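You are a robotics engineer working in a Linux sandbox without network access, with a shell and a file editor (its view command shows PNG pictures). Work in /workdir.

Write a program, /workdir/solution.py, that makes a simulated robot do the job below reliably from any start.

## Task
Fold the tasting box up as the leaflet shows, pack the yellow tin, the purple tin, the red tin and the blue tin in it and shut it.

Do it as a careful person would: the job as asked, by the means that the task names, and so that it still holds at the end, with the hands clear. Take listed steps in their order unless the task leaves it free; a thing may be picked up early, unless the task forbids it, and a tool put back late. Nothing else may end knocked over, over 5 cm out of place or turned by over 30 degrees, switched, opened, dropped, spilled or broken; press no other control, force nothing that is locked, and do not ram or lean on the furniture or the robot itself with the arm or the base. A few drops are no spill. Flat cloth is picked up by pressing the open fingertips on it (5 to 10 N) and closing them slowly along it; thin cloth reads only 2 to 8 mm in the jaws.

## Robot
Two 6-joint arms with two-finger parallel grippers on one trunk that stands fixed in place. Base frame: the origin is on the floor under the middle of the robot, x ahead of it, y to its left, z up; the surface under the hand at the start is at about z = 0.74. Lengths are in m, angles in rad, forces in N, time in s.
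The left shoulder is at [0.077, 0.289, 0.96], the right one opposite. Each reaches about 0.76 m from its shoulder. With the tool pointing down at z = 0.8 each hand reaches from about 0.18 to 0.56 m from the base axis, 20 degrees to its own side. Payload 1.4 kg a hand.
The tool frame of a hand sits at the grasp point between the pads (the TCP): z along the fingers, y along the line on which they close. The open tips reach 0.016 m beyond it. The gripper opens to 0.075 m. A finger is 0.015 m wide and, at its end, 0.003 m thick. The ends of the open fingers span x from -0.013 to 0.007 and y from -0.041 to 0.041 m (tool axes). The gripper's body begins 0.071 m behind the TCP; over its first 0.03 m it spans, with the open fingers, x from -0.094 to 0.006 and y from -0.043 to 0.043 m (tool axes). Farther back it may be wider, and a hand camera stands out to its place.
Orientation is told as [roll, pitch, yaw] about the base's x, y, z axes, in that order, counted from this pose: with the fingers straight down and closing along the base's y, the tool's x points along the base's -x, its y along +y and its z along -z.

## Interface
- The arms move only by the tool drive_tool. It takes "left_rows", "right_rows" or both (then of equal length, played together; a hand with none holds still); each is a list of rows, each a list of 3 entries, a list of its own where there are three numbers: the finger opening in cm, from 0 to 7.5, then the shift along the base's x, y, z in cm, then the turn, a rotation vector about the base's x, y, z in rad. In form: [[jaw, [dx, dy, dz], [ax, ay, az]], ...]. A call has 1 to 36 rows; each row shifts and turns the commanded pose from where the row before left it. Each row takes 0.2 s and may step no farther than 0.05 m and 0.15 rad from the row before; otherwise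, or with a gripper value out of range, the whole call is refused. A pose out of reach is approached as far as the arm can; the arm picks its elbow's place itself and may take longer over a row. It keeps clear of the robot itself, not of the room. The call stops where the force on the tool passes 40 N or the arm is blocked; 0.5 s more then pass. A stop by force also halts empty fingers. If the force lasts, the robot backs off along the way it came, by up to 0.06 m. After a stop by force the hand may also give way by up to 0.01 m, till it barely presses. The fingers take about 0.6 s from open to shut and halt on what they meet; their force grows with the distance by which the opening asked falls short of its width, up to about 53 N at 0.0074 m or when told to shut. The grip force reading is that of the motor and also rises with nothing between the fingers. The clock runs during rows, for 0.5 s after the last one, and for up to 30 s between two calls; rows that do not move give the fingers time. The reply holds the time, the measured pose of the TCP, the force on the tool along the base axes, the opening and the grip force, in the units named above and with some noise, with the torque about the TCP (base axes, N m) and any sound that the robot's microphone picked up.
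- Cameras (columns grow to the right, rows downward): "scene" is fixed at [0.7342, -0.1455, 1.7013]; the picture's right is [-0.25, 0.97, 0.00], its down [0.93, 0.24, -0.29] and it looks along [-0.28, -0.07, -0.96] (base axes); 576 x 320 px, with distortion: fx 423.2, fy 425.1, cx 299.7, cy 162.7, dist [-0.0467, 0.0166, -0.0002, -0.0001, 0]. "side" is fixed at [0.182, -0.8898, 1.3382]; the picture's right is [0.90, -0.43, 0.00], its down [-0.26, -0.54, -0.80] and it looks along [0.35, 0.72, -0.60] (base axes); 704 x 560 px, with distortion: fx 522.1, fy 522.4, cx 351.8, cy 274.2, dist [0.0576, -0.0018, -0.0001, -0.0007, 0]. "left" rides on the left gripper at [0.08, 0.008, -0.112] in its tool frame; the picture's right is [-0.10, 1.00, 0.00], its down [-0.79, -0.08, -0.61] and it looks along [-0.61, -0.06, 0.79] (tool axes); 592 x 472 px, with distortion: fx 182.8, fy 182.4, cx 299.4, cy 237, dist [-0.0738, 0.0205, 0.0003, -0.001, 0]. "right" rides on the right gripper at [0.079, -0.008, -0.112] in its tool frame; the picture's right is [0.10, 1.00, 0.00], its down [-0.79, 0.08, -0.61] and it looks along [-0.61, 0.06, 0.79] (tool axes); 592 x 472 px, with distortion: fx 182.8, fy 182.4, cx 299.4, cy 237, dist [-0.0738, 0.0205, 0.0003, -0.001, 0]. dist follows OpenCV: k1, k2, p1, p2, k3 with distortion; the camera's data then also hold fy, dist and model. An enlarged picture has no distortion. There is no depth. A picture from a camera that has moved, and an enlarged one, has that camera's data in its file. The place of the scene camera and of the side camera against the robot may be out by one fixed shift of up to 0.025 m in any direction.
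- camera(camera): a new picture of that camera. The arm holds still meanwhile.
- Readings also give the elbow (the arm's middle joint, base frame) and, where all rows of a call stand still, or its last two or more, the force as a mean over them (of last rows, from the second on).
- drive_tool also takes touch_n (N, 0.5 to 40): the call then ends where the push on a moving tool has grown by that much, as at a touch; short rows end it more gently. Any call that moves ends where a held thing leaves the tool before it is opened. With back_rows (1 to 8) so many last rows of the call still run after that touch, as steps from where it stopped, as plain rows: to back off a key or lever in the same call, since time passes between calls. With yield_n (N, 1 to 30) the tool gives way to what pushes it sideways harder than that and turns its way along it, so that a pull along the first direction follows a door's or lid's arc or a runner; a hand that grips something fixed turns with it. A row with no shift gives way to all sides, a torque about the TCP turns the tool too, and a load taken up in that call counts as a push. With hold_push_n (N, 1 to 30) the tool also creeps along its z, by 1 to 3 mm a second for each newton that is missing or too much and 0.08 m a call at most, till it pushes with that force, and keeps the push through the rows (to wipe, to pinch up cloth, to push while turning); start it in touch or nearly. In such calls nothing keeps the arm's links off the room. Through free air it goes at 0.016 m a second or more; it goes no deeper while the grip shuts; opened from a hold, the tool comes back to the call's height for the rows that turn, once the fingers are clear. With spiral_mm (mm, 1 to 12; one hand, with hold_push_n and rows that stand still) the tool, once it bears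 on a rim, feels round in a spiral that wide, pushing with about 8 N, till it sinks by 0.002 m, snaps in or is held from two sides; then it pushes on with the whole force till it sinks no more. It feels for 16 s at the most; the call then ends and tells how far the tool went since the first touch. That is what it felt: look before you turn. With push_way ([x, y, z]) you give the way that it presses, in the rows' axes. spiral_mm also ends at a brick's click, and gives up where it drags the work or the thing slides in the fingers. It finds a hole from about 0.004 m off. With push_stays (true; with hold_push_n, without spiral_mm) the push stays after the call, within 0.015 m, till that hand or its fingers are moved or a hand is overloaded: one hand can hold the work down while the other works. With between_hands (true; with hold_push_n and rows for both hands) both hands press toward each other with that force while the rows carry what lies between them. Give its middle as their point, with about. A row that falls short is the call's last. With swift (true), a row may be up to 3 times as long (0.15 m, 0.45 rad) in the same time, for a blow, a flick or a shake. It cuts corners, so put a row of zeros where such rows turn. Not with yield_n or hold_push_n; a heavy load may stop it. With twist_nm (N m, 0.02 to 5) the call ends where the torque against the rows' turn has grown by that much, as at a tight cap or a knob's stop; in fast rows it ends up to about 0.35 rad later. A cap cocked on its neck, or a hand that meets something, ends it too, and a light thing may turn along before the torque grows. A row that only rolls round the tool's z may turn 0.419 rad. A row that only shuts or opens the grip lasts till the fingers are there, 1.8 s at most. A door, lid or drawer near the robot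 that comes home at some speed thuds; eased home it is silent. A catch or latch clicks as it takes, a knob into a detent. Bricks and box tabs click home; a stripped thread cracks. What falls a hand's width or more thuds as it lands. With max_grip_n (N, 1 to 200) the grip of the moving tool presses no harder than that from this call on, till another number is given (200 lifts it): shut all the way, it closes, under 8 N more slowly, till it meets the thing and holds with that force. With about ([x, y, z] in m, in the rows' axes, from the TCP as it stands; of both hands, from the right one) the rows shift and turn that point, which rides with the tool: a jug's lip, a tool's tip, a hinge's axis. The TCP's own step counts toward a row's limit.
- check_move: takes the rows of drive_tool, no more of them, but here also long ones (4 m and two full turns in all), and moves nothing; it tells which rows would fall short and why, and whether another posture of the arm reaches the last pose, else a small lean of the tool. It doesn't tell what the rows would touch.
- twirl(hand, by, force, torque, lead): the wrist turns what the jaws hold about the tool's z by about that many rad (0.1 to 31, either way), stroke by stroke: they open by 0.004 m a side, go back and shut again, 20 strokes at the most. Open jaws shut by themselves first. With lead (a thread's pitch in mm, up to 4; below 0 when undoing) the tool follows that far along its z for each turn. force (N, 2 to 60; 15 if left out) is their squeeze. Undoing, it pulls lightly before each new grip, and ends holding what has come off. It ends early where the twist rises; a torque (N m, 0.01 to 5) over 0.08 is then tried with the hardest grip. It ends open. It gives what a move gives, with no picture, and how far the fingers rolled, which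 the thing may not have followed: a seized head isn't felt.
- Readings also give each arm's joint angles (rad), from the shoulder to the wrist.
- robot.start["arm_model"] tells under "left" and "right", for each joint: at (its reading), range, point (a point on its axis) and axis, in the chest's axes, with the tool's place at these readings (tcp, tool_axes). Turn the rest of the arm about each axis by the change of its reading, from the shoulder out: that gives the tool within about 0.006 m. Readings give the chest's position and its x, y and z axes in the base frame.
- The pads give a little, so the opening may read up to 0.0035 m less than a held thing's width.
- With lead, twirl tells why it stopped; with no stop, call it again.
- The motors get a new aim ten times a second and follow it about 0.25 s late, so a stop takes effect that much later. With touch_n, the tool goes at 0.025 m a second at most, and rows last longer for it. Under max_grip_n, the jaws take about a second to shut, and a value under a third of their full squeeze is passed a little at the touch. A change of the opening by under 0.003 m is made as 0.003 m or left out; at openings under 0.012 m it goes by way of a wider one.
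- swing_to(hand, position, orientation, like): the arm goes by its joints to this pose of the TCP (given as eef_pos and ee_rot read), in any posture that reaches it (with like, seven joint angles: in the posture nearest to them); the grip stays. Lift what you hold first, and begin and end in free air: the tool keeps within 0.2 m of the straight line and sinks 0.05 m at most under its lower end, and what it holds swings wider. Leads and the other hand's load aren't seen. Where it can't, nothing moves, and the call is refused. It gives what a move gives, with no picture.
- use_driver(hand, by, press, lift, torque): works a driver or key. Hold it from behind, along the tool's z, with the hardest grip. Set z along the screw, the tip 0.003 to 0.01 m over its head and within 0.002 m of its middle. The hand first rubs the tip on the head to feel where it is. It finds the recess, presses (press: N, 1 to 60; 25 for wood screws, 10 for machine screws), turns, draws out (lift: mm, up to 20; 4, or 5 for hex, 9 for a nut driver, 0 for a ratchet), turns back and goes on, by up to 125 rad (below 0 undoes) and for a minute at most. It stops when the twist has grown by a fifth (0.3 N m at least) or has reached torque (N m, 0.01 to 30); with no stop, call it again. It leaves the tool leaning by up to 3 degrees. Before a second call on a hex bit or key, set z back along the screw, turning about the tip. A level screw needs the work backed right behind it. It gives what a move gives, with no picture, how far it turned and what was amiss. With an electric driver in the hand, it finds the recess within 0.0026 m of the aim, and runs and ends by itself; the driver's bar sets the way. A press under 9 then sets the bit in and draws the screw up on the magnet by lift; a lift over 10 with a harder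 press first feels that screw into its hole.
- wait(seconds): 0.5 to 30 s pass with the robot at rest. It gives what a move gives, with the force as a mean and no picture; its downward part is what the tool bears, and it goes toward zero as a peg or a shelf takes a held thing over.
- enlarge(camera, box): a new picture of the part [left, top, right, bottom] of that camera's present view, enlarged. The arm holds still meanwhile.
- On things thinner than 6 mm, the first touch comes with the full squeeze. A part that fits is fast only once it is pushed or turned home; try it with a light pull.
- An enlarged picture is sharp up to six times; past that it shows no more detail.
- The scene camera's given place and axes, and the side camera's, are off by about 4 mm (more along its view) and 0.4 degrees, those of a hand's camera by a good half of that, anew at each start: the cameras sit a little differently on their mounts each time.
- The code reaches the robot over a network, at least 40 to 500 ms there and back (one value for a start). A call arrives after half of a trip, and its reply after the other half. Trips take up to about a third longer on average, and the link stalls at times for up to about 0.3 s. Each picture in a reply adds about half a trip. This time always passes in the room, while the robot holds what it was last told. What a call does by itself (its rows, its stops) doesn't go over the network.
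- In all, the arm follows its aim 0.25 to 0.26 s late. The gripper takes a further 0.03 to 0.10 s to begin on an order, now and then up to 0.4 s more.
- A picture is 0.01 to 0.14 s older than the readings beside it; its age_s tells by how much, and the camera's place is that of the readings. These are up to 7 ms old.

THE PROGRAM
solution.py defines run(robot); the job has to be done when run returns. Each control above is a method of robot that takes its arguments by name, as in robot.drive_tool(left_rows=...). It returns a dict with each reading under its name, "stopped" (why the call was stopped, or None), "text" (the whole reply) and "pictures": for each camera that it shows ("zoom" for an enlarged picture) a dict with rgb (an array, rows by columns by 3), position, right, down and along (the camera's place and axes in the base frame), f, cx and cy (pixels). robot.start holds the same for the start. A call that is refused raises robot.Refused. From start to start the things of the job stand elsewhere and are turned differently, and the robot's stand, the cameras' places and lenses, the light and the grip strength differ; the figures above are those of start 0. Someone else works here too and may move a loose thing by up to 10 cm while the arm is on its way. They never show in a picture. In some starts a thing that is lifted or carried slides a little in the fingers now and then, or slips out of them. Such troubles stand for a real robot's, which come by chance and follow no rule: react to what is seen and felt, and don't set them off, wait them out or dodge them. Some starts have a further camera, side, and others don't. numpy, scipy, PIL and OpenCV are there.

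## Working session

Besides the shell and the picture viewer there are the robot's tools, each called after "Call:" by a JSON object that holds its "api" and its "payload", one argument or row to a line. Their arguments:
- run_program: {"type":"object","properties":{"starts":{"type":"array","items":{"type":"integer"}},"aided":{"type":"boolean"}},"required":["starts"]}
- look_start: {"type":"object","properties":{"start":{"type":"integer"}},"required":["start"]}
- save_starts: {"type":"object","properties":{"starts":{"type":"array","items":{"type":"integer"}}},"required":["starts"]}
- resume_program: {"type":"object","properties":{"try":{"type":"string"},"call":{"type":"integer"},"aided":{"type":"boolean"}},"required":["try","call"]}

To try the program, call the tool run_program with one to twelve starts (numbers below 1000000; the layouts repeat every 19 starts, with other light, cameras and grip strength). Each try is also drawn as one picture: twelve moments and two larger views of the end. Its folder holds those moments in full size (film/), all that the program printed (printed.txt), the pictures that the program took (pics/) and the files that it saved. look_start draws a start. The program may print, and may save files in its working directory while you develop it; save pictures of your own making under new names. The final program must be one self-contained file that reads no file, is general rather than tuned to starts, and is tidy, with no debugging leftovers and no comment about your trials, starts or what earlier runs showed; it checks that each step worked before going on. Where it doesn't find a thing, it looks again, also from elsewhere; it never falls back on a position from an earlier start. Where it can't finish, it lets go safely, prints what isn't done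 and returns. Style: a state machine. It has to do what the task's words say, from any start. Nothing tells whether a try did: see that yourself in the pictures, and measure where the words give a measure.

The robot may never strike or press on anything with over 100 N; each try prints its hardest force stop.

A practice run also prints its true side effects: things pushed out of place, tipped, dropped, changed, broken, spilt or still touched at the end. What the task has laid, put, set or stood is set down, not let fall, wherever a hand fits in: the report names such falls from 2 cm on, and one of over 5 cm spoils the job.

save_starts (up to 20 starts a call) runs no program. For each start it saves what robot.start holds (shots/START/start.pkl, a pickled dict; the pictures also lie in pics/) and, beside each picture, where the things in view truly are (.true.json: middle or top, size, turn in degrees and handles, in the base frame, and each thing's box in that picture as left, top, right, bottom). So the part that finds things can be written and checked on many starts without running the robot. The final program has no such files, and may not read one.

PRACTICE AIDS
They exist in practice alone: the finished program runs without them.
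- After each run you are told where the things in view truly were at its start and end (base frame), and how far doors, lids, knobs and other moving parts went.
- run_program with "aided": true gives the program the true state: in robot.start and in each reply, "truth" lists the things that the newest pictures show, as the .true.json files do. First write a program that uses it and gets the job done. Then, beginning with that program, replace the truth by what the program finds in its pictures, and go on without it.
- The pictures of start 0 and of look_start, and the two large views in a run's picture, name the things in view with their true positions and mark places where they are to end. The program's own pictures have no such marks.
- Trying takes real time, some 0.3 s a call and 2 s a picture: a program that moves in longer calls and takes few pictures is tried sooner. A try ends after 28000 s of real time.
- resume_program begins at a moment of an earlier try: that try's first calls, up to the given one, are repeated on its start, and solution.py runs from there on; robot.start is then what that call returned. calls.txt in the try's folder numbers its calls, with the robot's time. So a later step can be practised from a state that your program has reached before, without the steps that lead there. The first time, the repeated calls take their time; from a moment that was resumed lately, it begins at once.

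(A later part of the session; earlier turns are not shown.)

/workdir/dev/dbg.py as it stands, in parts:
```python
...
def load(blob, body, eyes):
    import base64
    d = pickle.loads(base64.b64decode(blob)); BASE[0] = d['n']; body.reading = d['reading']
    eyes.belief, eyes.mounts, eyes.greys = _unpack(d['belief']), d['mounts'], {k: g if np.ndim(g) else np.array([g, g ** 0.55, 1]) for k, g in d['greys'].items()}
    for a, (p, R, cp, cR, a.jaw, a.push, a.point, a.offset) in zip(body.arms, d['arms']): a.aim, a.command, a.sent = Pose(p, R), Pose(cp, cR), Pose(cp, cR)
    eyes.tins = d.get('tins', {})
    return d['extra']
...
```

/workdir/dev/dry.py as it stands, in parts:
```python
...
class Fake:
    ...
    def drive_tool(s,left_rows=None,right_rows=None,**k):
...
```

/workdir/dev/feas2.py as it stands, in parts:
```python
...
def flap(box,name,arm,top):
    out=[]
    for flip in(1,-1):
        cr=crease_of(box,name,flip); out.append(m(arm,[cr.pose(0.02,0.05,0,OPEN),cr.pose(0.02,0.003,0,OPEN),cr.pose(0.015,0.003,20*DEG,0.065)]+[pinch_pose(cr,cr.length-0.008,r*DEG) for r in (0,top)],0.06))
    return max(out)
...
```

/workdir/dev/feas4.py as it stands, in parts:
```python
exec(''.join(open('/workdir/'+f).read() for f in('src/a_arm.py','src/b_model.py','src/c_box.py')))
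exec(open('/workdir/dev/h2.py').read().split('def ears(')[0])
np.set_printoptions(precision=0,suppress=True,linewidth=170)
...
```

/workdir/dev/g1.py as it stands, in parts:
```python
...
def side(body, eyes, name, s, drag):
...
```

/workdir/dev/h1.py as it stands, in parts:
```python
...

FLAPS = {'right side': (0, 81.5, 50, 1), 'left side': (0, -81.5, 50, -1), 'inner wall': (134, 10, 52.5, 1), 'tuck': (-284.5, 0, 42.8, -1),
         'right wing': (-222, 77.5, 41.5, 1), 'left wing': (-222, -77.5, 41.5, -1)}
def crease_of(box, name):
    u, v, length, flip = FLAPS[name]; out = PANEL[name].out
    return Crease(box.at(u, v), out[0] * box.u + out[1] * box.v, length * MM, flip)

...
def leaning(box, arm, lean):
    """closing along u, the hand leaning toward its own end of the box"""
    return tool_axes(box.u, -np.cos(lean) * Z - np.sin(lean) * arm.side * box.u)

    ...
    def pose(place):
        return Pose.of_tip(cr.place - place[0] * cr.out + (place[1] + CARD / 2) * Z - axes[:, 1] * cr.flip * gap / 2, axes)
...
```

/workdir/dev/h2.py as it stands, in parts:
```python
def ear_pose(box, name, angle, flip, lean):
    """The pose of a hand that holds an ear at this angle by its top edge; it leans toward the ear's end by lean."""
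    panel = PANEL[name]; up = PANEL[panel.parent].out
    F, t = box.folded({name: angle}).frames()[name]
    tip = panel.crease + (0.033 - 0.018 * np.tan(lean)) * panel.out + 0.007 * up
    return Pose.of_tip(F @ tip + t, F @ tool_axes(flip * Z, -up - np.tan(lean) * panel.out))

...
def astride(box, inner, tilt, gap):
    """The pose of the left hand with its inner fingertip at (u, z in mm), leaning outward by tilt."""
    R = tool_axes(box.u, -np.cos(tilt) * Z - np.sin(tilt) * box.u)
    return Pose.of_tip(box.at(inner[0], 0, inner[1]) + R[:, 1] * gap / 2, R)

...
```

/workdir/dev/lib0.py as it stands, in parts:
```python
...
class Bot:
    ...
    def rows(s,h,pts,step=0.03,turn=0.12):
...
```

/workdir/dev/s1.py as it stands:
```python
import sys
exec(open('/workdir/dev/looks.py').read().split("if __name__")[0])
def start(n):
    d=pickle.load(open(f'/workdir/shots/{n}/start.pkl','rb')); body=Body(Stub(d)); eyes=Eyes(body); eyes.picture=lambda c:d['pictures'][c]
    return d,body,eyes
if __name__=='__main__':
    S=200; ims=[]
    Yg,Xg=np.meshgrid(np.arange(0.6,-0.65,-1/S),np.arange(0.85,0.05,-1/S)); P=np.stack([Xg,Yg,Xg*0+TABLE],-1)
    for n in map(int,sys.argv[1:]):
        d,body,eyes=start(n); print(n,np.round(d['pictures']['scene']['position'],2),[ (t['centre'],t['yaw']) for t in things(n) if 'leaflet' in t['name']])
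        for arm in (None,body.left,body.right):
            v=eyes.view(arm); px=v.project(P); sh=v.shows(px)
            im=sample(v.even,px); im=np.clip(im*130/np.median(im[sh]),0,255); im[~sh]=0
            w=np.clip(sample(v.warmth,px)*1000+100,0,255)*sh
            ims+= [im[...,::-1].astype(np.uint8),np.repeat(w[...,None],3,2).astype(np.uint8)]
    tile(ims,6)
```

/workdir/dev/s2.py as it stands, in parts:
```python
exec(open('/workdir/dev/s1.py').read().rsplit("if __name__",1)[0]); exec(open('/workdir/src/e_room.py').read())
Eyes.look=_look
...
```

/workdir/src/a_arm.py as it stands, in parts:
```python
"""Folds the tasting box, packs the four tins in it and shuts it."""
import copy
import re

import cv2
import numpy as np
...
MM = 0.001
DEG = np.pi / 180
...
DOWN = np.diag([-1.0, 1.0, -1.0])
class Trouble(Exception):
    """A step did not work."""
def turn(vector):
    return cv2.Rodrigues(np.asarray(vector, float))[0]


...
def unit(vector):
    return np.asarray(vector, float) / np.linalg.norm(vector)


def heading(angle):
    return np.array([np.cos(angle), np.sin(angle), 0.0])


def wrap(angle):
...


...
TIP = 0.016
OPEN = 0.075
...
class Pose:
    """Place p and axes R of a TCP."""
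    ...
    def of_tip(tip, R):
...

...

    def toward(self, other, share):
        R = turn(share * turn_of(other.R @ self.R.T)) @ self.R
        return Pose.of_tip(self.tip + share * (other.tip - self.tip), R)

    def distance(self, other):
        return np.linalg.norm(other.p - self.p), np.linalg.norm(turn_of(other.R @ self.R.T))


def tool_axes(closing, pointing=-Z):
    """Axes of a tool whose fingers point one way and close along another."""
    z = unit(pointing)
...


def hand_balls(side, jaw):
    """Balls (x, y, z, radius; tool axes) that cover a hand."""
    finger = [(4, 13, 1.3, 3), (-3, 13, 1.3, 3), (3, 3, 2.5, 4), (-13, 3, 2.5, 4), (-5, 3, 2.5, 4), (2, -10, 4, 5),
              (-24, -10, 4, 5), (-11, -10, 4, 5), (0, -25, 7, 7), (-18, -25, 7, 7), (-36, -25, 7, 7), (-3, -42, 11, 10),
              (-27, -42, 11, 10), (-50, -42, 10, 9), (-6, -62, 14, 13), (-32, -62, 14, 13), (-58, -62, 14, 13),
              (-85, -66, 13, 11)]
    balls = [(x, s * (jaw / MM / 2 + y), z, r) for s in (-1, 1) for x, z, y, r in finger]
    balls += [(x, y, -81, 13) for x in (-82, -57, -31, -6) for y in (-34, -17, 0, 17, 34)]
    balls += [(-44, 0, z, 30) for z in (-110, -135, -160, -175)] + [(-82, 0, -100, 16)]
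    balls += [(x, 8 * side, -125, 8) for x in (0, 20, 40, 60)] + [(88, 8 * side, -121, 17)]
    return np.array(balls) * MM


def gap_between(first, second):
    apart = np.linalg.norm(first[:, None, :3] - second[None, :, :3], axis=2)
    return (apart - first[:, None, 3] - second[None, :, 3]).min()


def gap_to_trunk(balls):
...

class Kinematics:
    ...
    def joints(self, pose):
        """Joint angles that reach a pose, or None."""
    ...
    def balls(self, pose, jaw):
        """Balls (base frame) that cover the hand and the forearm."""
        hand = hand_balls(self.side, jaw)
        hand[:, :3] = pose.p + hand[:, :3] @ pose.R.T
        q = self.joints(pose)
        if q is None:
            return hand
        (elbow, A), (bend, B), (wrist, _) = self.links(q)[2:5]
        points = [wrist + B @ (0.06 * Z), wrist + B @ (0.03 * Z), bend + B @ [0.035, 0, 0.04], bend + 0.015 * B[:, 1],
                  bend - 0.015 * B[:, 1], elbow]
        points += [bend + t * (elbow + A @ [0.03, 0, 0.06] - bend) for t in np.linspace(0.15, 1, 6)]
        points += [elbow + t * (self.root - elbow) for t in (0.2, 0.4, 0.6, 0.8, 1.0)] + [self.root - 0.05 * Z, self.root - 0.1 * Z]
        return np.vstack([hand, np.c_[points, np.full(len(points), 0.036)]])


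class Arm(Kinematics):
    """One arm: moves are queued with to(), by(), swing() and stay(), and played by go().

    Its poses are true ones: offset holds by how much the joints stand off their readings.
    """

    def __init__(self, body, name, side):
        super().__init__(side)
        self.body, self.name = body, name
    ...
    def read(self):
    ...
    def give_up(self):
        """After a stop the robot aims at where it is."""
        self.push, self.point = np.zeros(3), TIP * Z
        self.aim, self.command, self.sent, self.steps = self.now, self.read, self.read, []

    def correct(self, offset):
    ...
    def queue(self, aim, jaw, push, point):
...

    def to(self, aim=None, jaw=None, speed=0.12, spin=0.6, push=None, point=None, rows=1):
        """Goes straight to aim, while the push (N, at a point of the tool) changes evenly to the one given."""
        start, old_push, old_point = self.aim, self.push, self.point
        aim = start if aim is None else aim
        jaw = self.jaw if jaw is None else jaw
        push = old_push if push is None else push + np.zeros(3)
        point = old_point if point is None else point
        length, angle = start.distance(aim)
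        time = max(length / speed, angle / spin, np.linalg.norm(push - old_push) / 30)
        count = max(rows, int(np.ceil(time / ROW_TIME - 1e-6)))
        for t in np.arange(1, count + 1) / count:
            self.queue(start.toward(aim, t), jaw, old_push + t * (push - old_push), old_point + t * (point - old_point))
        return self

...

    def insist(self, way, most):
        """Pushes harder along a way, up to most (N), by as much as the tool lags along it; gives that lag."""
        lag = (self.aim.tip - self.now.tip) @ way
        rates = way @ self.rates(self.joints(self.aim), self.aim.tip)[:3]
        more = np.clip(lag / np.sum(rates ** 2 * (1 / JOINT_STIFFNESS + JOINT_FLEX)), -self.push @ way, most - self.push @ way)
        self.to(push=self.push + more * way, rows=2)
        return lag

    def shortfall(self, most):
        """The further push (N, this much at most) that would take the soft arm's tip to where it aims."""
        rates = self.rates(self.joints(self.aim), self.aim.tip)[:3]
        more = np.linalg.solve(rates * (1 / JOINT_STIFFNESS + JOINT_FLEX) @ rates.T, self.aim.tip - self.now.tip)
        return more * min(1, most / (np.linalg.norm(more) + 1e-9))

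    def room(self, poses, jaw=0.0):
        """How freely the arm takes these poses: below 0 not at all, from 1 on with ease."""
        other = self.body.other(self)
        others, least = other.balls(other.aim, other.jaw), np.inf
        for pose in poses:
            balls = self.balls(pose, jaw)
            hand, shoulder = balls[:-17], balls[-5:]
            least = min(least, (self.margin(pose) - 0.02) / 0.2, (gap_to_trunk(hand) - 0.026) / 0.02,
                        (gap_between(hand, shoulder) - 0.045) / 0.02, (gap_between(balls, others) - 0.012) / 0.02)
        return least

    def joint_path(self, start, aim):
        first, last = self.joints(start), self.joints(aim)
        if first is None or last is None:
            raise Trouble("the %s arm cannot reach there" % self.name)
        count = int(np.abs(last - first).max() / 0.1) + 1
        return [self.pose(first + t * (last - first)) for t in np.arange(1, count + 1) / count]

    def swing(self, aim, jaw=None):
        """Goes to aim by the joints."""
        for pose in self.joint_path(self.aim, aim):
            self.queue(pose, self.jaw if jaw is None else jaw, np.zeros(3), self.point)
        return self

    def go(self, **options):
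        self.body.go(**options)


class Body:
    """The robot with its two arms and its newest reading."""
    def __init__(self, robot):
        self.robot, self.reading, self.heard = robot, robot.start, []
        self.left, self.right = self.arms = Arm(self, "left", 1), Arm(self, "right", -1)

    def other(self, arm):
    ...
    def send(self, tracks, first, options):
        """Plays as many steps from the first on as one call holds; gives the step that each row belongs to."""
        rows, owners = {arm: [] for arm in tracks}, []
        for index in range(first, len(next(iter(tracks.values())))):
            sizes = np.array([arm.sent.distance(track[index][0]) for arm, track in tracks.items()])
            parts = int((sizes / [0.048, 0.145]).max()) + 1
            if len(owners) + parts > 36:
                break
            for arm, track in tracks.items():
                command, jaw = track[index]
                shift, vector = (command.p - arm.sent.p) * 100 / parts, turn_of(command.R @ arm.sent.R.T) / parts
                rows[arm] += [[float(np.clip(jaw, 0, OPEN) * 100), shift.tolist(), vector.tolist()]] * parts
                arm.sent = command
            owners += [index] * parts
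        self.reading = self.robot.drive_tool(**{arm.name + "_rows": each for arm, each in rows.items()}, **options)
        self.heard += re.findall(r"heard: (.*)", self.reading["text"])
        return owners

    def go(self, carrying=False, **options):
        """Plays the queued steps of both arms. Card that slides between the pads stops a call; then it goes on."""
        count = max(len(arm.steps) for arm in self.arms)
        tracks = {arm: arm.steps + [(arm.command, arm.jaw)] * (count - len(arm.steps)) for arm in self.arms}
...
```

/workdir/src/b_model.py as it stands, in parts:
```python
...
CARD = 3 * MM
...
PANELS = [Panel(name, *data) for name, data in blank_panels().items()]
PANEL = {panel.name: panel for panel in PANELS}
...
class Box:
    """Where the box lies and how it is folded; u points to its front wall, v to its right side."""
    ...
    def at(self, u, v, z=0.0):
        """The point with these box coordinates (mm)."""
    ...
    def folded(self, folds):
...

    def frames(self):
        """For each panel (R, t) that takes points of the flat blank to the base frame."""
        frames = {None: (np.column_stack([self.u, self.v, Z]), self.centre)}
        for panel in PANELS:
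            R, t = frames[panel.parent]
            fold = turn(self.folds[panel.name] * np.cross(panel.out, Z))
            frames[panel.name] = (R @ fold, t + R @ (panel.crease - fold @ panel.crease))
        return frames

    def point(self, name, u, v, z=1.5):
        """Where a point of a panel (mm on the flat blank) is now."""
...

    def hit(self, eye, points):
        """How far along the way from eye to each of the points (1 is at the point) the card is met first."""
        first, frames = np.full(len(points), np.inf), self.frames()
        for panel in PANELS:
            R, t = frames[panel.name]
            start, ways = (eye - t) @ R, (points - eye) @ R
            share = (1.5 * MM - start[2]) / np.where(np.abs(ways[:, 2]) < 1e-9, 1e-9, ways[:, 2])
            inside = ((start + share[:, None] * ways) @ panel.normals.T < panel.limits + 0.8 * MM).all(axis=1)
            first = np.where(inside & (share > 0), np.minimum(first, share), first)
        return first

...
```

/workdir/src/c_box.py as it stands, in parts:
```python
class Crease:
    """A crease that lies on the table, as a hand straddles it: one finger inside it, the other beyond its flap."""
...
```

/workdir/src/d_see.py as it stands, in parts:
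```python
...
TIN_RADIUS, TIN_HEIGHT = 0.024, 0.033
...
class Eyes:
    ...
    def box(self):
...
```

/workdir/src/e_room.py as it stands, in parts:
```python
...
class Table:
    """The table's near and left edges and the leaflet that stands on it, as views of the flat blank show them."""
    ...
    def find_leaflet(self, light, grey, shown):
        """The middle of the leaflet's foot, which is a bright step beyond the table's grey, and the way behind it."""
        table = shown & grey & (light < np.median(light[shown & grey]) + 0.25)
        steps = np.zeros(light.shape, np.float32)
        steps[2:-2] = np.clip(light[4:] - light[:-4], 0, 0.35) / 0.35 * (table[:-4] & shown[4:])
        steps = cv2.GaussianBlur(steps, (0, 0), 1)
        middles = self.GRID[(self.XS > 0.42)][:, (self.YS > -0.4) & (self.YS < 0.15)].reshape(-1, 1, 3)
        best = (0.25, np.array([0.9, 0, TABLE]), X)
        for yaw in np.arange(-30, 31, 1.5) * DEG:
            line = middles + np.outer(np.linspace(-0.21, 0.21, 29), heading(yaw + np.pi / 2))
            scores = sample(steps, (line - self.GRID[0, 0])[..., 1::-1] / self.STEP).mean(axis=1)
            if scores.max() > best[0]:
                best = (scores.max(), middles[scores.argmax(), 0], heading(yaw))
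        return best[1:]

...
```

View /workdir/dev/m.png

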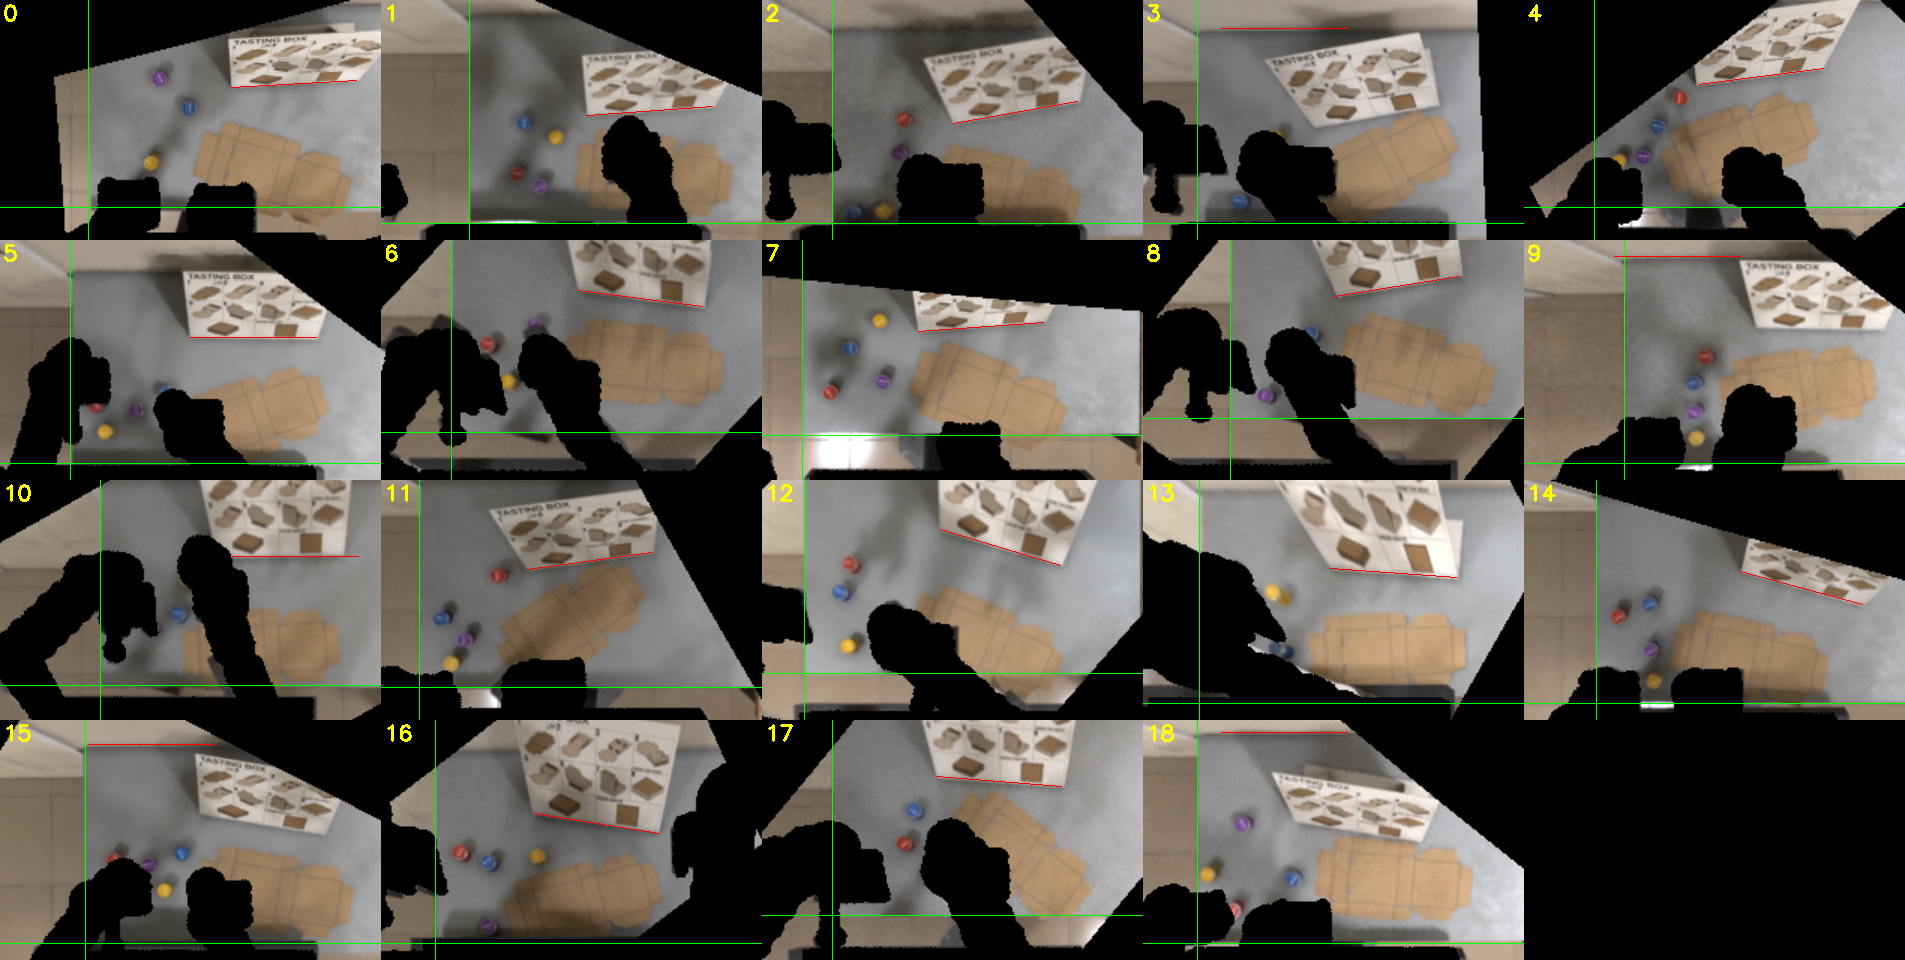

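```bash
cd /workdir && python3 - <<'EOF'
s=open('src/e_room.py').read()
s=s.replace("np.median(light[shown & grey]) + 0.25)","np.median(light[shown & grey]) + 0.45)")
s=s.replace("self.GRID[(self.XS > 0.42)][:, (self.YS > -0.4) & (self.YS < 0.15)]","self.GRID[(self.XS > 0.42) & (self.XS < 0.8)][:, (self.YS > -0.42) & (self.YS < 0.03)]")
s=s.replace("/ self.STEP).mean(axis=1)\n","/ self.STEP).mean(axis=1) * (1.5 - middles[:, 0, 0])\n").replace("best = (0.25, np","best = (0.2, np")
open('src/e_room.py','w').write(s)
EOF
python3 dev/s2.py $(seq 0 18) | cut -c1-3,36-120 | awk '{printf "%s | ", $0} NR%2==0 {print ""}'
cat > dev/k1.py <<'EOF'
exec(open('/workdir/dev/s1.py').read().rsplit("if __name__",1)[0])
for f in ('src/e_room.py','dev/h1.py','dev/h2.py','dev/h5.py'): exec(open('/workdir/'+f).read())
d,body,eyes=start(0); L,R=body.arms
def solo(arm,poses,jaw):
    o=body.other(arm); o.aim=Pose([0.25,0.5*o.side,0.95],DOWN); return arm.room(poses,jaw)
def parts(box):
    out={}
    for n in ('left side','right side'):
        cr=crease_of(box,n); out['lift '+n[0]]=solo(R,[cr.pose(19*MM,CARD,r*DEG,OPEN) for r in (-2,23)],OPEN)
        cr.place=cr.place-0.015*box.u; axes=tool_axes(cr.flip*cr.out,np.sin(25*DEG)*box.u-np.cos(25*DEG)*Z)
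        out['over '+n[0]]=solo(R,[Pose.of_tip(cr.place-a*cr.out+b*Z-axes[:,1]*cr.flip*0.0275,axes) for a,b in((-0.06,0),(-0.06,0.05),(0.03,0.015))],0.055)
    out['holdL']=solo(L,[Pose.of_tip(box.at(27,v,3),leaning(box,L,42*DEG)) for v in(0,45)],0)
    cr=crease_of(box,'inner wall')
    out['innerR']=solo(R,[cr.pose(16*MM,CARD,r*DEG,OPEN) for r in (-2,38)],OPEN)
    out['innerL']=max(solo(L,[Crease(cr.place,cr.out,cr.length,f).pose(16*MM,CARD,r*DEG,OPEN) for r in (-2,38)],OPEN) for f in(1,-1))
    out['front']=solo(L,[astride(box,a,t*DEG,g*MM) for a,t,g in(((198,1),36,0),((128,62),55,25),((66,89),55,50),((52,23),0,36),((73,54),0,0))],0.03)
    cr=crease_of(box,'tuck'); out['tuck']=solo(R,[cr.pose(19*MM,CARD,r*DEG,OPEN) for r in (-2,38)],OPEN)
    out['under']=solo(R,[Pose.of_tip(box.at(u,0,z),leaning(box,R,l*DEG)) for u,z,l in((-342,0,42),(-342,65,40),(-200,150,52))],0)
    for end,arm in(('back',R),('front',L)):
        for hand in('left','right'):
            name=f'{hand} {end} ear'; b=box.folded({hand+' side':86*DEG})
            out['ear'+hand[0]+end[0]]=max(solo(arm,[ear_pose(b,name,a,flip,l*DEG) for a in np.linspace(f*DEG,147*DEG,4)],0.02)-(f+30)*DEG/4 for f in(-15,20) for l in(0,12,24) for flip in(1,-1))
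    return out
if __name__=='__main__':
  first=True
  for x in(0.31,0.33,0.35,0.385):
    for y in(-0.15,-0.11,-0.07,-0.03):
        for yaw in(80,90):
            p=parts(Box(x,y,yaw*DEG))
            if first: print(' '*15,' '.join('%6s'%k.replace(' ','') for k in p)); first=False
            print('%.3f %.2f %3d '%(x,y,yaw),' '.join('%6s'%('.' if v>0.6 else '%.1f'%v) for v in p.values()))
EOF
python3 dev/k1.py
```

```text
0 [err [-12.  -3.] near 0.205 left 0.320 [ 0.615 -0.365] 3 1.5 0.2 s | 1 [err [ 5. -7.] near 0.150 left 0.320 [ 0.525 -0.28 ] 3 0.8 0.2 s | 
2 [err [ 5. -2.] near 0.150 left 0.380 [ 0.52 -0.23] 10 0.8 0.2 s | 3 [err [1. 2.] near 0.150 left 0.435 [ 0.51 -0.16] 10 0.8 0.2 s | 
4 [err [ 1. -3.] near 0.205 left 0.380 [ 0.64  -0.175] 7 0.8 0.2 s | 5 [err [-6. -3.] near 0.150 left 0.380 [ 0.57 -0.23] 0 0.8 0.2 s | 
6 [err [-2. -1.] near 0.255 left 0.380 [ 0.7  -0.25] -7 0.8 0.2 s | 7 [err [-4. -0.] near 0.245 left 0.480 [ 0.605 -0.115] 4 0.9 0.2 s | 
8 [err [-18. -13.] near 0.300 left 0.325 [ 0.74 -0.23] 9 1.5 0.2 s | 9 [err [-8. -1.] near 0.150 left 0.280 [ 0.6   -0.375] 0 0.8 0.2 s | 
10  err [ 5. -1.] near 0.210 left 0.280 [ 0.64 -0.37] 0 0.8 0.2 s | 11  err [-0.  1.] near 0.205 left 0.485 [ 0.625 -0.08 ] 7 0.8 0.2 s | 
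12  err [-3. -3.] near 0.250 left 0.475 [ 0.67 -0.18] -16 1.5 0.2 s | 13  err [18. -1.] near 0.150 left 0.425 [ 0.585 -0.22 ] -4 2.0 0.2 s | 
14  err [-0. -6.] near 0.150 left 0.375 [ 0.535 -0.31 ] -15 0.8 0.2 s | 15  err [9. 0.] near 0.150 left 0.330 [ 0.55  -0.255] -9 1.3 0.2 s | 
16  err [4. 1.] near 0.150 left 0.435 [ 0.55  -0.105] -9 0.8 0.2 s | 17  err [-10.  -2.] near 0.245 left 0.380 [ 0.69  -0.175] -4 0.8 0.2 s | 
18  err [3. 2.] near 0.150 left 0.435 [ 0.53 -0.11] -6 0.7 0.2 s |                  liftl  overl  liftr  overr  holdL innerR innerL  front   tuck  under  earlb  earrb  earlf  earrf
0.310 -0.15  80       .      .   -1.0   -1.5      .      .   -1.9      .    0.6      .      .    0.4   -5.2    0.4
0.310 -0.15  90       .      .   -1.2   -1.2   -0.3      .   -0.6      .      .    0.2      .      .      .   -0.9
0.310 -0.11  80       .      .   -1.0   -1.5      .      .   -0.1      .    0.2      .      .    0.4      .      .
0.310 -0.11  90       .      .   -1.2   -1.2   -0.3      .   -0.3      .      .      .      .      .      .   -0.5
0.310 -0.07  80       .      .   -1.0   -1.5      .      .      .      .    0.2      .      .    0.4      .      .
0.310 -0.07  90       .      .   -1.2   -1.2   -0.3      .    0.6      .      .      .      .      .      .    0.4
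0.310 -0.03  80       .      .   -1.0   -1.5      .    0.5      .      .    0.2   -0.7      .    0.3      .      .
0.310 -0.03  90       .      .   -1.2   -1.2   -0.3      .      .      .      .      .      .      .      .      .
0.330 -0.15  80       .      .    0.0   -0.5      .      .   -2.1      .      .      .      .      .   -5.2    0.2
0.330 -0.15  90       .      .   -0.2   -0.2      .      .   -0.9      .      .    0.1      .      .   -5.2   -1.0
0.330 -0.11  80       .      .    0.0   -0.5      .      .   -0.5      .      .      .      .      .      .      .
0.330 -0.11  90       .      .   -0.2   -0.2      .      .   -0.7      .      .      .      .      .      .   -0.3
0.330 -0.07  80       .      .    0.0   -0.5      .      .      .      .      .      .      .      .      .      .
0.330 -0.07  90       .      .   -0.2   -0.2      .      .    0.4      .      .      .      .      .      .    0.2
0.330 -0.03  80       .      .    0.0   -0.5      .   -5.1      .      .      .   -0.2      .      .      .      .
0.330 -0.03  90       .      .   -0.2   -0.2      .    0.2      .      .      .      .      .      .      .      .
0.350 -0.15  80       .      .      .    0.5      .      .   -2.3      .      .      .      .      .   -5.2    0.4
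0.350 -0.15  90       .      .      .      .      .      .   -1.1      .      .   -0.1      .      .   -5.2   -0.8
0.350 -0.11  80       .      .      .    0.5      .      .   -2.7      .      .      .      .      .   -5.2      .
0.350 -0.11  90       .      .      .      .      .      .   -1.3      .      .      .      .      .      .   -0.0
0.350 -0.07  80       .      .      .    0.5      .      .    0.4      .      .      .      .      .      .      .
0.350 -0.07  90       .      .      .      .      .      .    0.1      .      .      .      .      .      .    0.4
0.350 -0.03  80       .      .      .    0.5      .   -5.1      .      .      .    0.6      .      .      .      .
0.350 -0.03  90       .      .      .      .      .   -5.1      .      .      .      .      .      .      .      .
0.385 -0.15  80       .      .      .      .      .      .   -2.6   -5.1      .      .      .      .   -5.2      .
0.385 -0.15  90       .      .      .      .      .      .   -1.9   -0.6      .   -0.7      .      .   -5.2   -0.5
0.385 -0.11  80       .      .      .      .      .      .   -3.0      .      .      .      .      .   -5.2      .
0.385 -0.11  90       .      .      .      .      .      .   -1.8      .      .    0.2      .      .   -5.2    0.1
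0.385 -0.07  80       .      .      .      .      .   -5.1   -0.4      .      .      .      .      .   -5.2      .
0.385 -0.07  90       .      .      .      .      .   -0.4   -0.6      .      .      .      .      .      .      .
0.385 -0.03  80     0.3      .      .      .      .   -5.1      .      .      .      .      .      .      .      .
0.385 -0.03  90    -5.1      .      .      .      .   -5.1    0.4      .      .      .      .      .      .      .
```

```bash
cd /workdir && grep -v "^SAVED" runs/052*/printed.txt | sed -e 's/push/P/; s/ lbe=.*(/ (/' | cut -c1-128 | tail -48; grep -h " ear " runs/04[01]*/printed.txt | head
```

```text
      true bw=47.5 l=42.5 lw=89.7 rw=90.4 ([0.364, 0.073, 0.741], 0)
!! right [ 0.335 -0.028  0.807] [-0.002  0.061  0.176] [ 0.307  0.945  2.493 -1.537  1.006  1.289]
lid    t610 g 69.7 Fg 0 P [0.5 0.  0. ] F [-1.  1.  2.] off [-2.  0.  1.] 
      true bw=55.4 l=51.3 lw=89.7 rw=90.4 ([0.364, 0.073, 0.741], 0)
lid    t611 g 69.9 Fg 0 P [2.2 0.  0. ] F [-2.  0. -2.] off [-1. -0.  1.] 
      true bw=62.1 l=49.0 lw=89.7 rw=90.4 ([0.364, 0.073, 0.741], 0)
lid    t613 g 69.9 Fg 0 P [4. 0. 0.] F [-1.  1. -1.] off [0. 0. 1.] 
      true bw=76.9 l=48.6 lw=89.7 rw=90.4 ([0.364, 0.073, 0.742], 0)
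lid    t614 g 69.9 Fg 1 P [ 6.   0.  -0.5] F [-4.  1. -1.] off [ 1. -2.  2.] 
      true bw=90.5 l=48.7 t=53.8 lw=89.7 ([0.364, 0.073, 0.742], 0)
lid    t617 g 70.2 Fg 2 P [ 7.  0. -1.] F [-6.  1. -1.] off [-1. -2. -0.] 
      true bw=90.5 l=50.3 t=53.8 lw=89.7 ([0.364, 0.073, 0.742], 0)
lid    t619 g 70.2 Fg 2 P [ 7.  0. -2.] F [-6.  1. -0.] off [-0. -2.  0.] 
      true bw=90.5 l=65.8 t=53.8 lw=89.7 ([0.364, 0.073, 0.742], 0)
lid    t620 g 69.7 Fg 0 P [ 1.5 -0.  -2. ] F [ 2. -2.  1.] off [-2. -2. -4.] 
      true bw=86.1 l=72.2 t=53.8 lw=89.7 ([0.364, 0.073, 0.741], 0)
  look48 l q0.76 0.356 0.075 77 err -8 2 -0 tilt 0 l=69~2/72 rbe=85~1/89
      true bw=86.2 l=71.7 t=53.7 lw=89.7 rw=90.4 ([0.364, 0.073, 0.741], 0)
corner t628 g 48.6 Fg 0 P [0. 0. 0.] F [1. 2. 0.] off [-1.  0.  2.] 
      true bw=86.2 l=71.7 t=53.7 lw=89.7 rw=90.4 ([0.364, 0.073, 0.741], 0)
tuck   t630 g 44.6 Fg 0 P [-2.  -0.  -1.8] F [ 0. -3.  1.] off [-3.  0.  0.] 
back   t630 g 69.9 Fg 0 P [ 1.8  0.  -2. ] F [-1.  1. -0.] off [-1. -1. -3.] 
      true bw=85.8 l=77.0 t=58.2 lw=89.4 ([0.364, 0.072, 0.741], 0)
tuck   t632 g 41.6 Fg 1 P [-3.5 -0.  -2.3] F [2. 0. 0.] off [-2.  1. -0.] 
back   t632 g 69.9 Fg 1 P [ 3.1  0.  -2. ] F [-1. -0. -0.] off [-1.  0. -3.] 
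      true bw=85.8 l=77.4 t=69.1 lw=89.3 ([0.363, 0.071, 0.741], 0)
tuck   t634 g 38.1 Fg 2 P [-4.5 -0.  -2.6] F [ 3. -0.  1.] off [-1.  0. -1.] 
back   t634 g 69.9 Fg 1 P [ 4.  0. -2.] F [-3.  1. -1.] off [-2.  1. -3.] 
      true bw=85.9 l=78.4 t=82.3 lw=89.2 ([0.363, 0.07, 0.741], 0)
tuck   t636 g 34.3 Fg 2 P [-5.  -0.  -2.7] F [ 6. -1.  4.] off [ 1.  1. -0.] 
back   t636 g 69.9 Fg 1 P [ 4.5  0.  -2. ] F [-4.  0.  1.] off [-2.  0. -3.] 
      true bw=86.0 l=79.0 t=90.8 lw=89.1 ([0.363, 0.07, 0.741], 0)
tuck   t639 g 34.3 Fg 2 P [-5.  -0.  -2.3] F [ 5. -2.  1.] off [-1.  1. -2.] 
back   t639 g 69.9 Fg 1 P [ 4.5  0.  -2. ] F [-3. -0. -1.] off [-2.  0. -3.] 
      true bw=86.4 l=82.3 t=98.5 lw=88.8 ([0.363, 0.069, 0.741], 0)
tuck   t641 g 34.3 Fg 1 P [-5. -0. -2.] F [ 5. -0.  1.] off [-1.  1. -2.] 
back   t641 g 69.9 Fg 2 P [ 4.5  0.  -2. ] F [-2.  0.  0.] off [-2.  0. -3.] 
      true bw=86.8 l=85.6 t=98.5 lw=88.8 ([0.363, 0.069, 0.741], 0)
free   t643 g 42.1 Fg 0 P [-1. -0. -2.] F [-1.  1.  0.] off [-4.  2. -6.] 
      true bw=86.8 l=85.4 t=91.4 lw=88.8 ([0.364, 0.074, 0.741], 0)
press  t646 g 42.1 Fg 0 P [ 0.  0. -5.] F [1. 2. 2.] off [-3.  0. -4.] 
      true bw=87.6 l=94.9 t=84.8 lw=88.8 ([0.364, 0.075, 0.741], 0)
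press  t650 g 42.1 Fg 0 P [  0.   0. -12.] F [ 1. -0. 10.] off [-3.  0. -5.] 
      true bw=87.6 l=94.9 t=84.8 lw=88.8 ([0.364, 0.075, 0.741], 0)
      true l=94.9 t=84.8 lw=88.8 rw=89.3 ([0.364, 0.075, 0.741], 0)
      true bw=87.6 l=94.9 t=84.8 lw=88.8 ([0.364, 0.075, 0.741], 0)
      true bw=87.6 l=94.9 t=84.8 lw=88.8 ([0.364, 0.075, 0.741], 0)
[]
left back ear -28.950623423506688 1 0.0 1.0
right back ear 17.596060758968104 1 0.0 0.5636676870014177
left front ear -28.391959507689872 -1 0.0 0.27672424402704987
right front ear 25.996211818870083 -1 -12.0 -0.12791054830978416
```

```bash
cd /workdir && mkdir -p dev/old && cp -r src dev/old/src_052 && cp dev/dbg.py dev/old/dbg_052.py && python3 - <<'EOF'
s=open('src/a_arm.py').read()
s=s.replace('''import copy
import re
''','''import copy
import enum
import re
''')
s=s.replace('''        self.push, self.point = np.zeros(3), TIP * Z
        self.aim, self.command, self.sent, self.steps = self.now, self.read, self.read, []
''','''        self.push, self.point, self.sent = np.zeros(3), TIP * Z, self.read
        self.relax()

    def relax(self):
        """Drops what is queued; the next move begins where the hand is, without a push."""
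        self.aim, self.command, self.steps = self.now, self.sent, []
        self.push, self.point = np.zeros(3), TIP * Z
''')
a=s.index("    def insist("); b=s.index("    def shortfall(")
s=s[:a]+s[b:]
a=s.index("    def room("); b=s.index("    def joint_path(")
s=s[:a]+'''    def room(self, poses, jaw=0.0):
        """Like ease, with the other arm where it aims."""
        other = self.body.other(self)
        others = other.balls(other.aim, other.jaw)
        return min(min(self.ease(pose, jaw), (gap_between(self.balls(pose, jaw), others) - 0.012) / 0.02) for pose in poses)

'''+s[b:]
s=s.replace('''        return np.vstack([hand, np.c_[points, np.full(len(points), 0.036)]])
''','''        return np.vstack([hand, np.c_[points, np.full(len(points), 0.036)]])

    def ease(self, pose, jaw=0.0):
        """How freely the arm takes a pose: below 0 not at all, from 1 on with ease."""
        margin = (self.margin(pose) - 0.02) / 0.2
        if margin < -1:
            return margin
        balls = self.balls(pose, jaw)
        hand, shoulder = balls[:HAND], balls[-5:]
        return min(margin, (gap_to_trunk(hand) - 0.026) / 0.02, (gap_between(hand, shoulder) - 0.045) / 0.02)
''')
s=s.replace('''def gap_between(first, second):''','''HAND = len(hand_balls(1, 0))


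def gap_between(first, second):''')
s=s.replace('''def hand_balls(side, jaw):''','''def hand_balls(side, jaw):''')
a=s.index("    def swing("); b=s.index("    def go(self, **options)")
s=s[:a]+'''    def follow(self, poses, jaw=None):
        for pose in poses:
            self.queue(pose, self.jaw if jaw is None else jaw, np.zeros(3), self.point)
        return self

    def swing(self, aim, jaw=None):
        """Goes to aim by the joints."""
        return self.follow(self.joint_path(self.aim, aim), jaw)

'''+s[b:]
s=s.replace('''        self.reading = self.robot.drive_tool(**{arm.name + "_rows": each for arm, each in rows.items()}, **options)
''','''        try:
            self.reading = self.robot.drive_tool(**{arm.name + "_rows": each for arm, each in rows.items()}, **options)
        except self.robot.Refused as refusal:
            for arm, command in before.items():
                arm.sent = command
            raise Trouble(str(refusal)) from None
''')
s=s.replace('''        rows, owners = {arm: [] for arm in tracks}, []
''','''        rows, owners, before = {arm: [] for arm in tracks}, [], {arm: arm.sent for arm in tracks}
''')
s=s.replace('''        self.heard += re.findall(r"heard: (.*)", self.reading["text"])
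''','''        self.clicks += sum(sounds.count("click") for sounds in re.findall(r"heard: (.*)", self.reading["text"]))
''').replace("self.robot, self.reading, self.heard = robot, robot.start, []","self.robot, self.reading, self.clicks = robot, robot.start, 0")
s=s.replace("np.linalg.norm(push - old_push) / 30)","np.linalg.norm(push - old_push) / 30)")
s=s.replace("def to(self, aim=None, jaw=None, speed=0.12, spin=0.6,","def to(self, aim=None, jaw=None, speed=0.12, spin=0.6,")
open('src/a_arm.py','w').write(s)
EOF
cat > src/f_poses.py <<'EOF'


# ---------------------------------------------------------------- poses of the hands

LEVEL = -2.5 * DEG
FLAPS = {"right side": (0, 81.5, 50, 1), "left side": (0, -81.5, 50, -1), "inner wall": (134, 10, 52.5, 1),
         "tuck": (-284.5, 0, 42.8, -1)}
PUSHING_GAP = 0.055


def crease_moment(angle):
    """N m that a crease as wide as the box needs to bend to this angle for the first time."""
    return 0.35 * min(angle, 7 * DEG + 0.42 * angle)


def leaning(box, arm, lean):
    """Axes of a hand that closes along the box and leans toward its own end of it by lean (degrees)."""
    return tool_axes(box.u, -np.cos(lean * DEG) * Z - np.sin(lean * DEG) * arm.side * box.u)


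def fingertips(box, arm, place, lean):
    """The pose of such a hand with the middle of its tips at a place (mm) of the box."""
    return Pose.of_tip(box.at(*place), leaning(box, arm, lean))


def astride(box, inner, lean, gap):
    """The pose of the left hand over the front wall, open by gap, with its inner fingertip at (u, z); all in mm."""
    R = tool_axes(box.u, -np.cos(lean * DEG) * Z - np.sin(lean * DEG) * box.u)
    return Pose.of_tip(box.at(inner[0], 0, inner[1]) + R[:, 1] * gap * MM / 2, R)


class Crease:
    """A crease that lies on the table, as a hand straddles it: one finger inside it, the other beyond its flap."""

    def __init__(self, box, name):
        u, v, length, self.flip = FLAPS[name]
        self.box, self.place, self.length = box, box.at(u, v), length * MM
        self.out = PANEL[name].out[0] * box.u + PANEL[name].out[1] * box.v

    def pose(self, inside, height, roll, gap):
        """The inner fingertip stands inside the crease by inside; roll lifts the outer finger."""
        R = turn(roll * np.cross(self.out, Z)) @ tool_axes(self.flip * self.out)
        return Pose.of_tip(self.place - inside * self.out + height * Z + R[:, 1] * self.flip * gap / 2, R)

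    def read(self, pose, gap):
        """The inside, height and roll of a pose."""
        tip = pose.tip - pose.R[:, 1] * self.flip * gap / 2 - self.place
        return -tip @ self.out, tip[2], np.arcsin(pose.R[2, 1] * self.flip)

    def finger(self, gap, share=1.0):
        """The inner fingertip in tool axes, or a point that share of the way from the middle to it."""
        return np.array([0, -self.flip * share * gap / 2, TIP])

    def pushing(self, inside, over):
        """The pose of the right hand with its outer fingertip that far inside a side's crease and over its middle."""
        R = tool_axes(self.flip * self.out, np.sin(25 * DEG) * self.box.u - np.cos(25 * DEG) * Z)
        outer = self.place - 0.015 * self.box.u - inside * self.out + (over + CARD / 2) * Z
        return Pose.of_tip(outer - R[:, 1] * self.flip * PUSHING_GAP / 2, R)

    def reached(self, pose):
        """The inside and over of such a pose."""
        tip = pose.p + pose.R @ self.finger(PUSHING_GAP, -1) - self.place
        return np.array([-tip @ self.out, tip[2] - CARD / 2])

    @staticmethod
    def face(radius, angle):
        """The inside and over of a point on the flap's outer face."""
        return np.array([-radius * np.cos(angle) - CARD / 2 * np.sin(angle), radius * np.sin(angle) - CARD / 2 * np.cos(angle)])


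def flap_hold(box, name, angle, flip, lean):
    """The pose of a hand that pinches an ear or a wing at this angle by its rim; it leans toward the flap's end by lean."""
    panel = PANEL[name]
    up, (F, t) = PANEL[panel.parent].out, box.folded({name: angle}).frames()[name]
    out, high = (0.033 - 0.018 * np.tan(lean), 0.007) if "ear" in name else (0.030, 0.028)
    return Pose.of_tip(F @ (panel.crease + out * panel.out + high * up) + t, F @ tool_axes(flip * Z, -up - np.tan(lean) * panel.out))


def tuck_hold(box):
    """The pose of the right hand as it pinches the tuck from the side."""
    (F, t), panel = box.frames()["tuck"], PANEL["tuck"]
    return Pose.of_tip(F @ (panel.crease + 0.018 * panel.out) + t, F @ tool_axes(Z, -panel.out - Y))


def corner_hold(box, opened, tuck):
    """The left hand astride the tuck's crease, a fingertip on either face, when the lid is open by opened; and its gap."""
    box = box.folded({"lid": np.pi - box.folds["back wall"] - opened, "tuck": tuck})
    upper, lower = box.point("lid", -258.5, 0, 0), box.point("tuck", -310.5, 0, 0)
    closing = unit(lower - upper)
    return Pose.of_tip((upper + lower) / 2, tool_axes(closing, np.cross(box.v, closing))), np.linalg.norm(lower - upper)


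def tin_hold(arm, place, yaw, lean):
    """The pose of a hand round a tin; yaw counts from the arm's plane, and the hand leans back toward the arm."""
    ahead = heading(np.arctan2(*(place - arm.root)[1::-1]) + yaw)
    R = tool_axes(np.cross(Z, ahead), np.sin(lean) * ahead - np.cos(lean) * Z)
    return Pose.of_tip(place + 0.02 * Z + 0.009 * R[:, 2], R)


def gap_to_tins(balls, places):
    least = np.inf
    for place in places:
        beside = np.maximum(np.linalg.norm(balls[:, :2] - place[:2], axis=1) - TIN_RADIUS, 0)
        least = min(least, (np.hypot(beside, np.maximum(balls[:, 2] - place[2] - TIN_HEIGHT, 0)) - balls[:, 3]).min())
    return least


# ---------------------------------------------------------------- where the box has to lie

STAGES = ("right side", "left side", "back ears", "front ears", "front wall", "lid")
WORK, LID_WORK = (0.355, -0.07, 86 * DEG), (0.355, 0.06, 76 * DEG)
HOLDS = {"right side": ((27, 0, 3), 42), "left side": ((27, 45, 3), 42), "back ears": ((55, 40, 3), 35),
         "front ears": ((-32, 15, 3), 20), "front wall": ((-30, 15, 3), 20)}


def stage_poses(body, box, stage):
    """What a stage asks of the arms: (arm, gap, ways), where any one way, a list of poses, will do."""
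    left, right = body.arms
    if stage == "lid":
        tuck = Crease(box, "tuck")
        under = [fingertips(box, right, (u, 0, z), lean) for u, z, lean in ((-342, 0, 42), (-342, 65, 40), (-200, 150, 52))]
        return [(right, OPEN, [[tuck.pose(0.019, CARD, roll, OPEN) for roll in (LEVEL, 38 * DEG)]]), (right, 0, [under]),
                (left, 0, [[astride(box, (63, 39), 0, 30)]])]
    worker, holder = (left, right) if stage.startswith("front") else (right, left)
    needs = [(holder, 0, [[fingertips(box, holder, *HOLDS[stage])]])]
    if stage.endswith("side"):
        crease = Crease(box, stage)
        return needs + [(right, OPEN, [[crease.pose(0.019, CARD, roll, OPEN) for roll in (LEVEL, 23 * DEG)]]),
                        (right, PUSHING_GAP, [[crease.pushing(-0.06, 0), crease.pushing(-0.06, 0.05), crease.pushing(0.03, 0.015)]])]
    if stage.endswith("ears"):
        box = box.folded({"left side": 86 * DEG, "right side": 86 * DEG})
        for hand in ("left", "right"):
            name = "%s %s" % (hand, stage[:-1])
            needs.append((worker, 0.02, [[flap_hold(box, name, angle * DEG, flip, lean * DEG) for angle in (15, 80, 147)]
                                         for flip in (1, -1) for lean in (0, 15)]))
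        return needs
    sweep = [astride(box, *step) for step in (((198, 1), 36, 0), ((150, 36), 48, 0), ((66, 89), 55, 50), ((52, 23), 0, 36))]
    inner = [Crease(box, "inner wall").pose(0.016, CARD, roll, OPEN) for roll in (LEVEL, 38 * DEG)]
    return needs + [(left, 0.03, [sweep]), (right, OPEN, [inner])]


def stage_ease(body, table, box, stage):
    """How well the box lies for a stage: within reach, borne by the table and clear of the leaflet; ample from 1 on."""
    raised = [side for side in STAGES[:2] if STAGES.index(side) < STAGES.index(stage)]
    box = Box(*box.centre[:2], box.yaw, {side: 90 * DEG for side in raised})
    borne = table.margin(box.at(0, 62 if stage == "right side" else 42)) / 0.02
    least = min(1.3, borne, table.gap(np.c_[box.corners(), np.zeros(len(box.corners()))]).min() / 0.012)
    for arm, gap, ways in stage_poses(body, box, stage):
        best = -np.inf
        for way in ways:
            if best < least:
                best = max(best, min(min(arm.ease(pose, gap), table.gap(arm.balls(pose, gap)).min() / 0.012) for pose in way))
        least = min(least, best)
    return least


def plan_berths(body, table):
    """For each stage the place of the box; it stays where it is from stage to stage as far as that serves."""
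    boxes = [Box(x, y, yaw * DEG) for x in np.arange(0.315, 0.39, 0.01) for y in np.arange(-0.115, -0.03, 0.015)
             for yaw in (82, 86, 90, 94)]
    merits = np.array([[stage_ease(body, table, box, stage) for box in boxes] for stage in STAGES])
    places = np.array([[*box.centre[:2], 0.2 * box.yaw] for box in boxes])
    apart = np.linalg.norm(places[:, None] - places, axis=2)
    costs = (1.3 - merits) ** 2 + 2 * np.linalg.norm(places - np.multiply(WORK, [1, 1, 0.2]), axis=1)
    moves = 0.7 * (apart > 0) + 3 * apart
    for index in range(len(STAGES) - 2, -1, -1):
        costs[index] += (costs[index + 1] + moves * (3 if STAGES[index + 1] == "lid" else 1)).min(axis=1)
    chosen, berths = costs[0].argmin(), {}
    for stage, cost in zip(STAGES, costs):
        chosen = (cost + moves[chosen] * (3 if stage == "lid" else 1)).argmin()
        berths[stage] = (*boxes[chosen].centre[:2], boxes[chosen].yaw)
    return berths
EOF
python3 - <<'EOF'
s=open('/workdir/src/b_model.py').read()
s=s.replace('''    def frames(self):''','''    def toward(self, other, share):
        return self.place(*(self.centre + share * (other.centre - self.centre))[:2], self.yaw + share * wrap(other.yaw - self.yaw))

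    def distance(self, other):
        return np.linalg.norm(other.centre - self.centre), abs(wrap(other.yaw - self.yaw))

    def frames(self):''')
s=s.replace('''    def hit(self, eye, points):''','''    def rims(self):
        """Points along the rims of all panels."""
        frames = self.frames()
        return np.vstack([np.vstack([panel.corners, panel.rim[::3]]) @ frames[panel.name][0].T + frames[panel.name][1] for panel in PANELS])

    def hit(self, eye, points):''')
open('/workdir/src/b_model.py','w').write(s)
s=open('/workdir/src/f_poses.py').read()
s=s.replace("    least = min(1.3, borne, table.gap(np.c_[box.corners(), np.zeros(len(box.corners()))]).min() / 0.012)","    least = min(1.3, borne, table.gap(np.pad(box.rims(), ((0, 0), (0, 1)))).min() / 0.012)")
open('/workdir/src/f_poses.py','w').write(s)
EOF
git mv 2>/dev/null; mv src/c_box.py dev/old/
cat > dev/k2.py <<'EOF'
import pickle,time,glob
exec(''.join(open(f).read() for f in sorted(glob.glob('/workdir/src/[a-f]*.py'))))
np.set_printoptions(precision=2, suppress=True, linewidth=170)
class Stub:
    def __init__(s,d): s.start=d
body=Body(Stub(pickle.load(open('/workdir/shots/0/start.pkl','rb'))))
LAY=pickle.load(open('/workdir/dev/layouts.pkl','rb'))
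def table_of(n):
    T=Table.__new__(Table); T.near,T.left,T.leaflet,T.behind=LAY[n][:4]; return T
if __name__=='__main__':
  import sys
  for n in map(int,sys.argv[1:]):
    T=table_of(n); t0=time.time(); B=plan_berths(body,T)
    print(n,'%.0fs'%(time.time()-t0),' | '.join('%.3f %.3f %.0f: %.1f'%(b[0],b[1],b[2]/DEG,stage_ease(body,T,Box(*b),s)) for s,b in B.items()))
EOF
python3 dev/k2.py 0 3 8 18
```

```text
0 9s 0.355 -0.070 86: 0.9 | 0.355 -0.070 86: 1.3 | 0.355 -0.070 86: 1.3 | 0.355 -0.070 86: 0.9 | 0.355 -0.070 86: 1.2 | 0.355 -0.070 86: 1.3
3 9s 0.345 -0.115 94: 0.4 | 0.345 -0.115 94: 0.8 | 0.345 -0.070 82: 1.3 | 0.345 -0.070 82: 1.3 | 0.345 -0.070 82: 1.3 | 0.345 -0.070 82: 1.3
8 9s 0.385 -0.055 86: 1.2 | 0.385 -0.055 86: 1.2 | 0.385 -0.055 86: 1.3 | 0.385 -0.055 86: 1.1 | 0.365 -0.070 90: 1.1 | 0.365 -0.070 90: 1.1
18 9s 0.355 -0.070 86: 0.9 | 0.355 -0.070 86: 1.3 | 0.355 -0.070 86: 1.3 | 0.355 -0.070 86: 0.9 | 0.355 -0.070 86: 1.2 | 0.355 -0.070 86: 1.3
```

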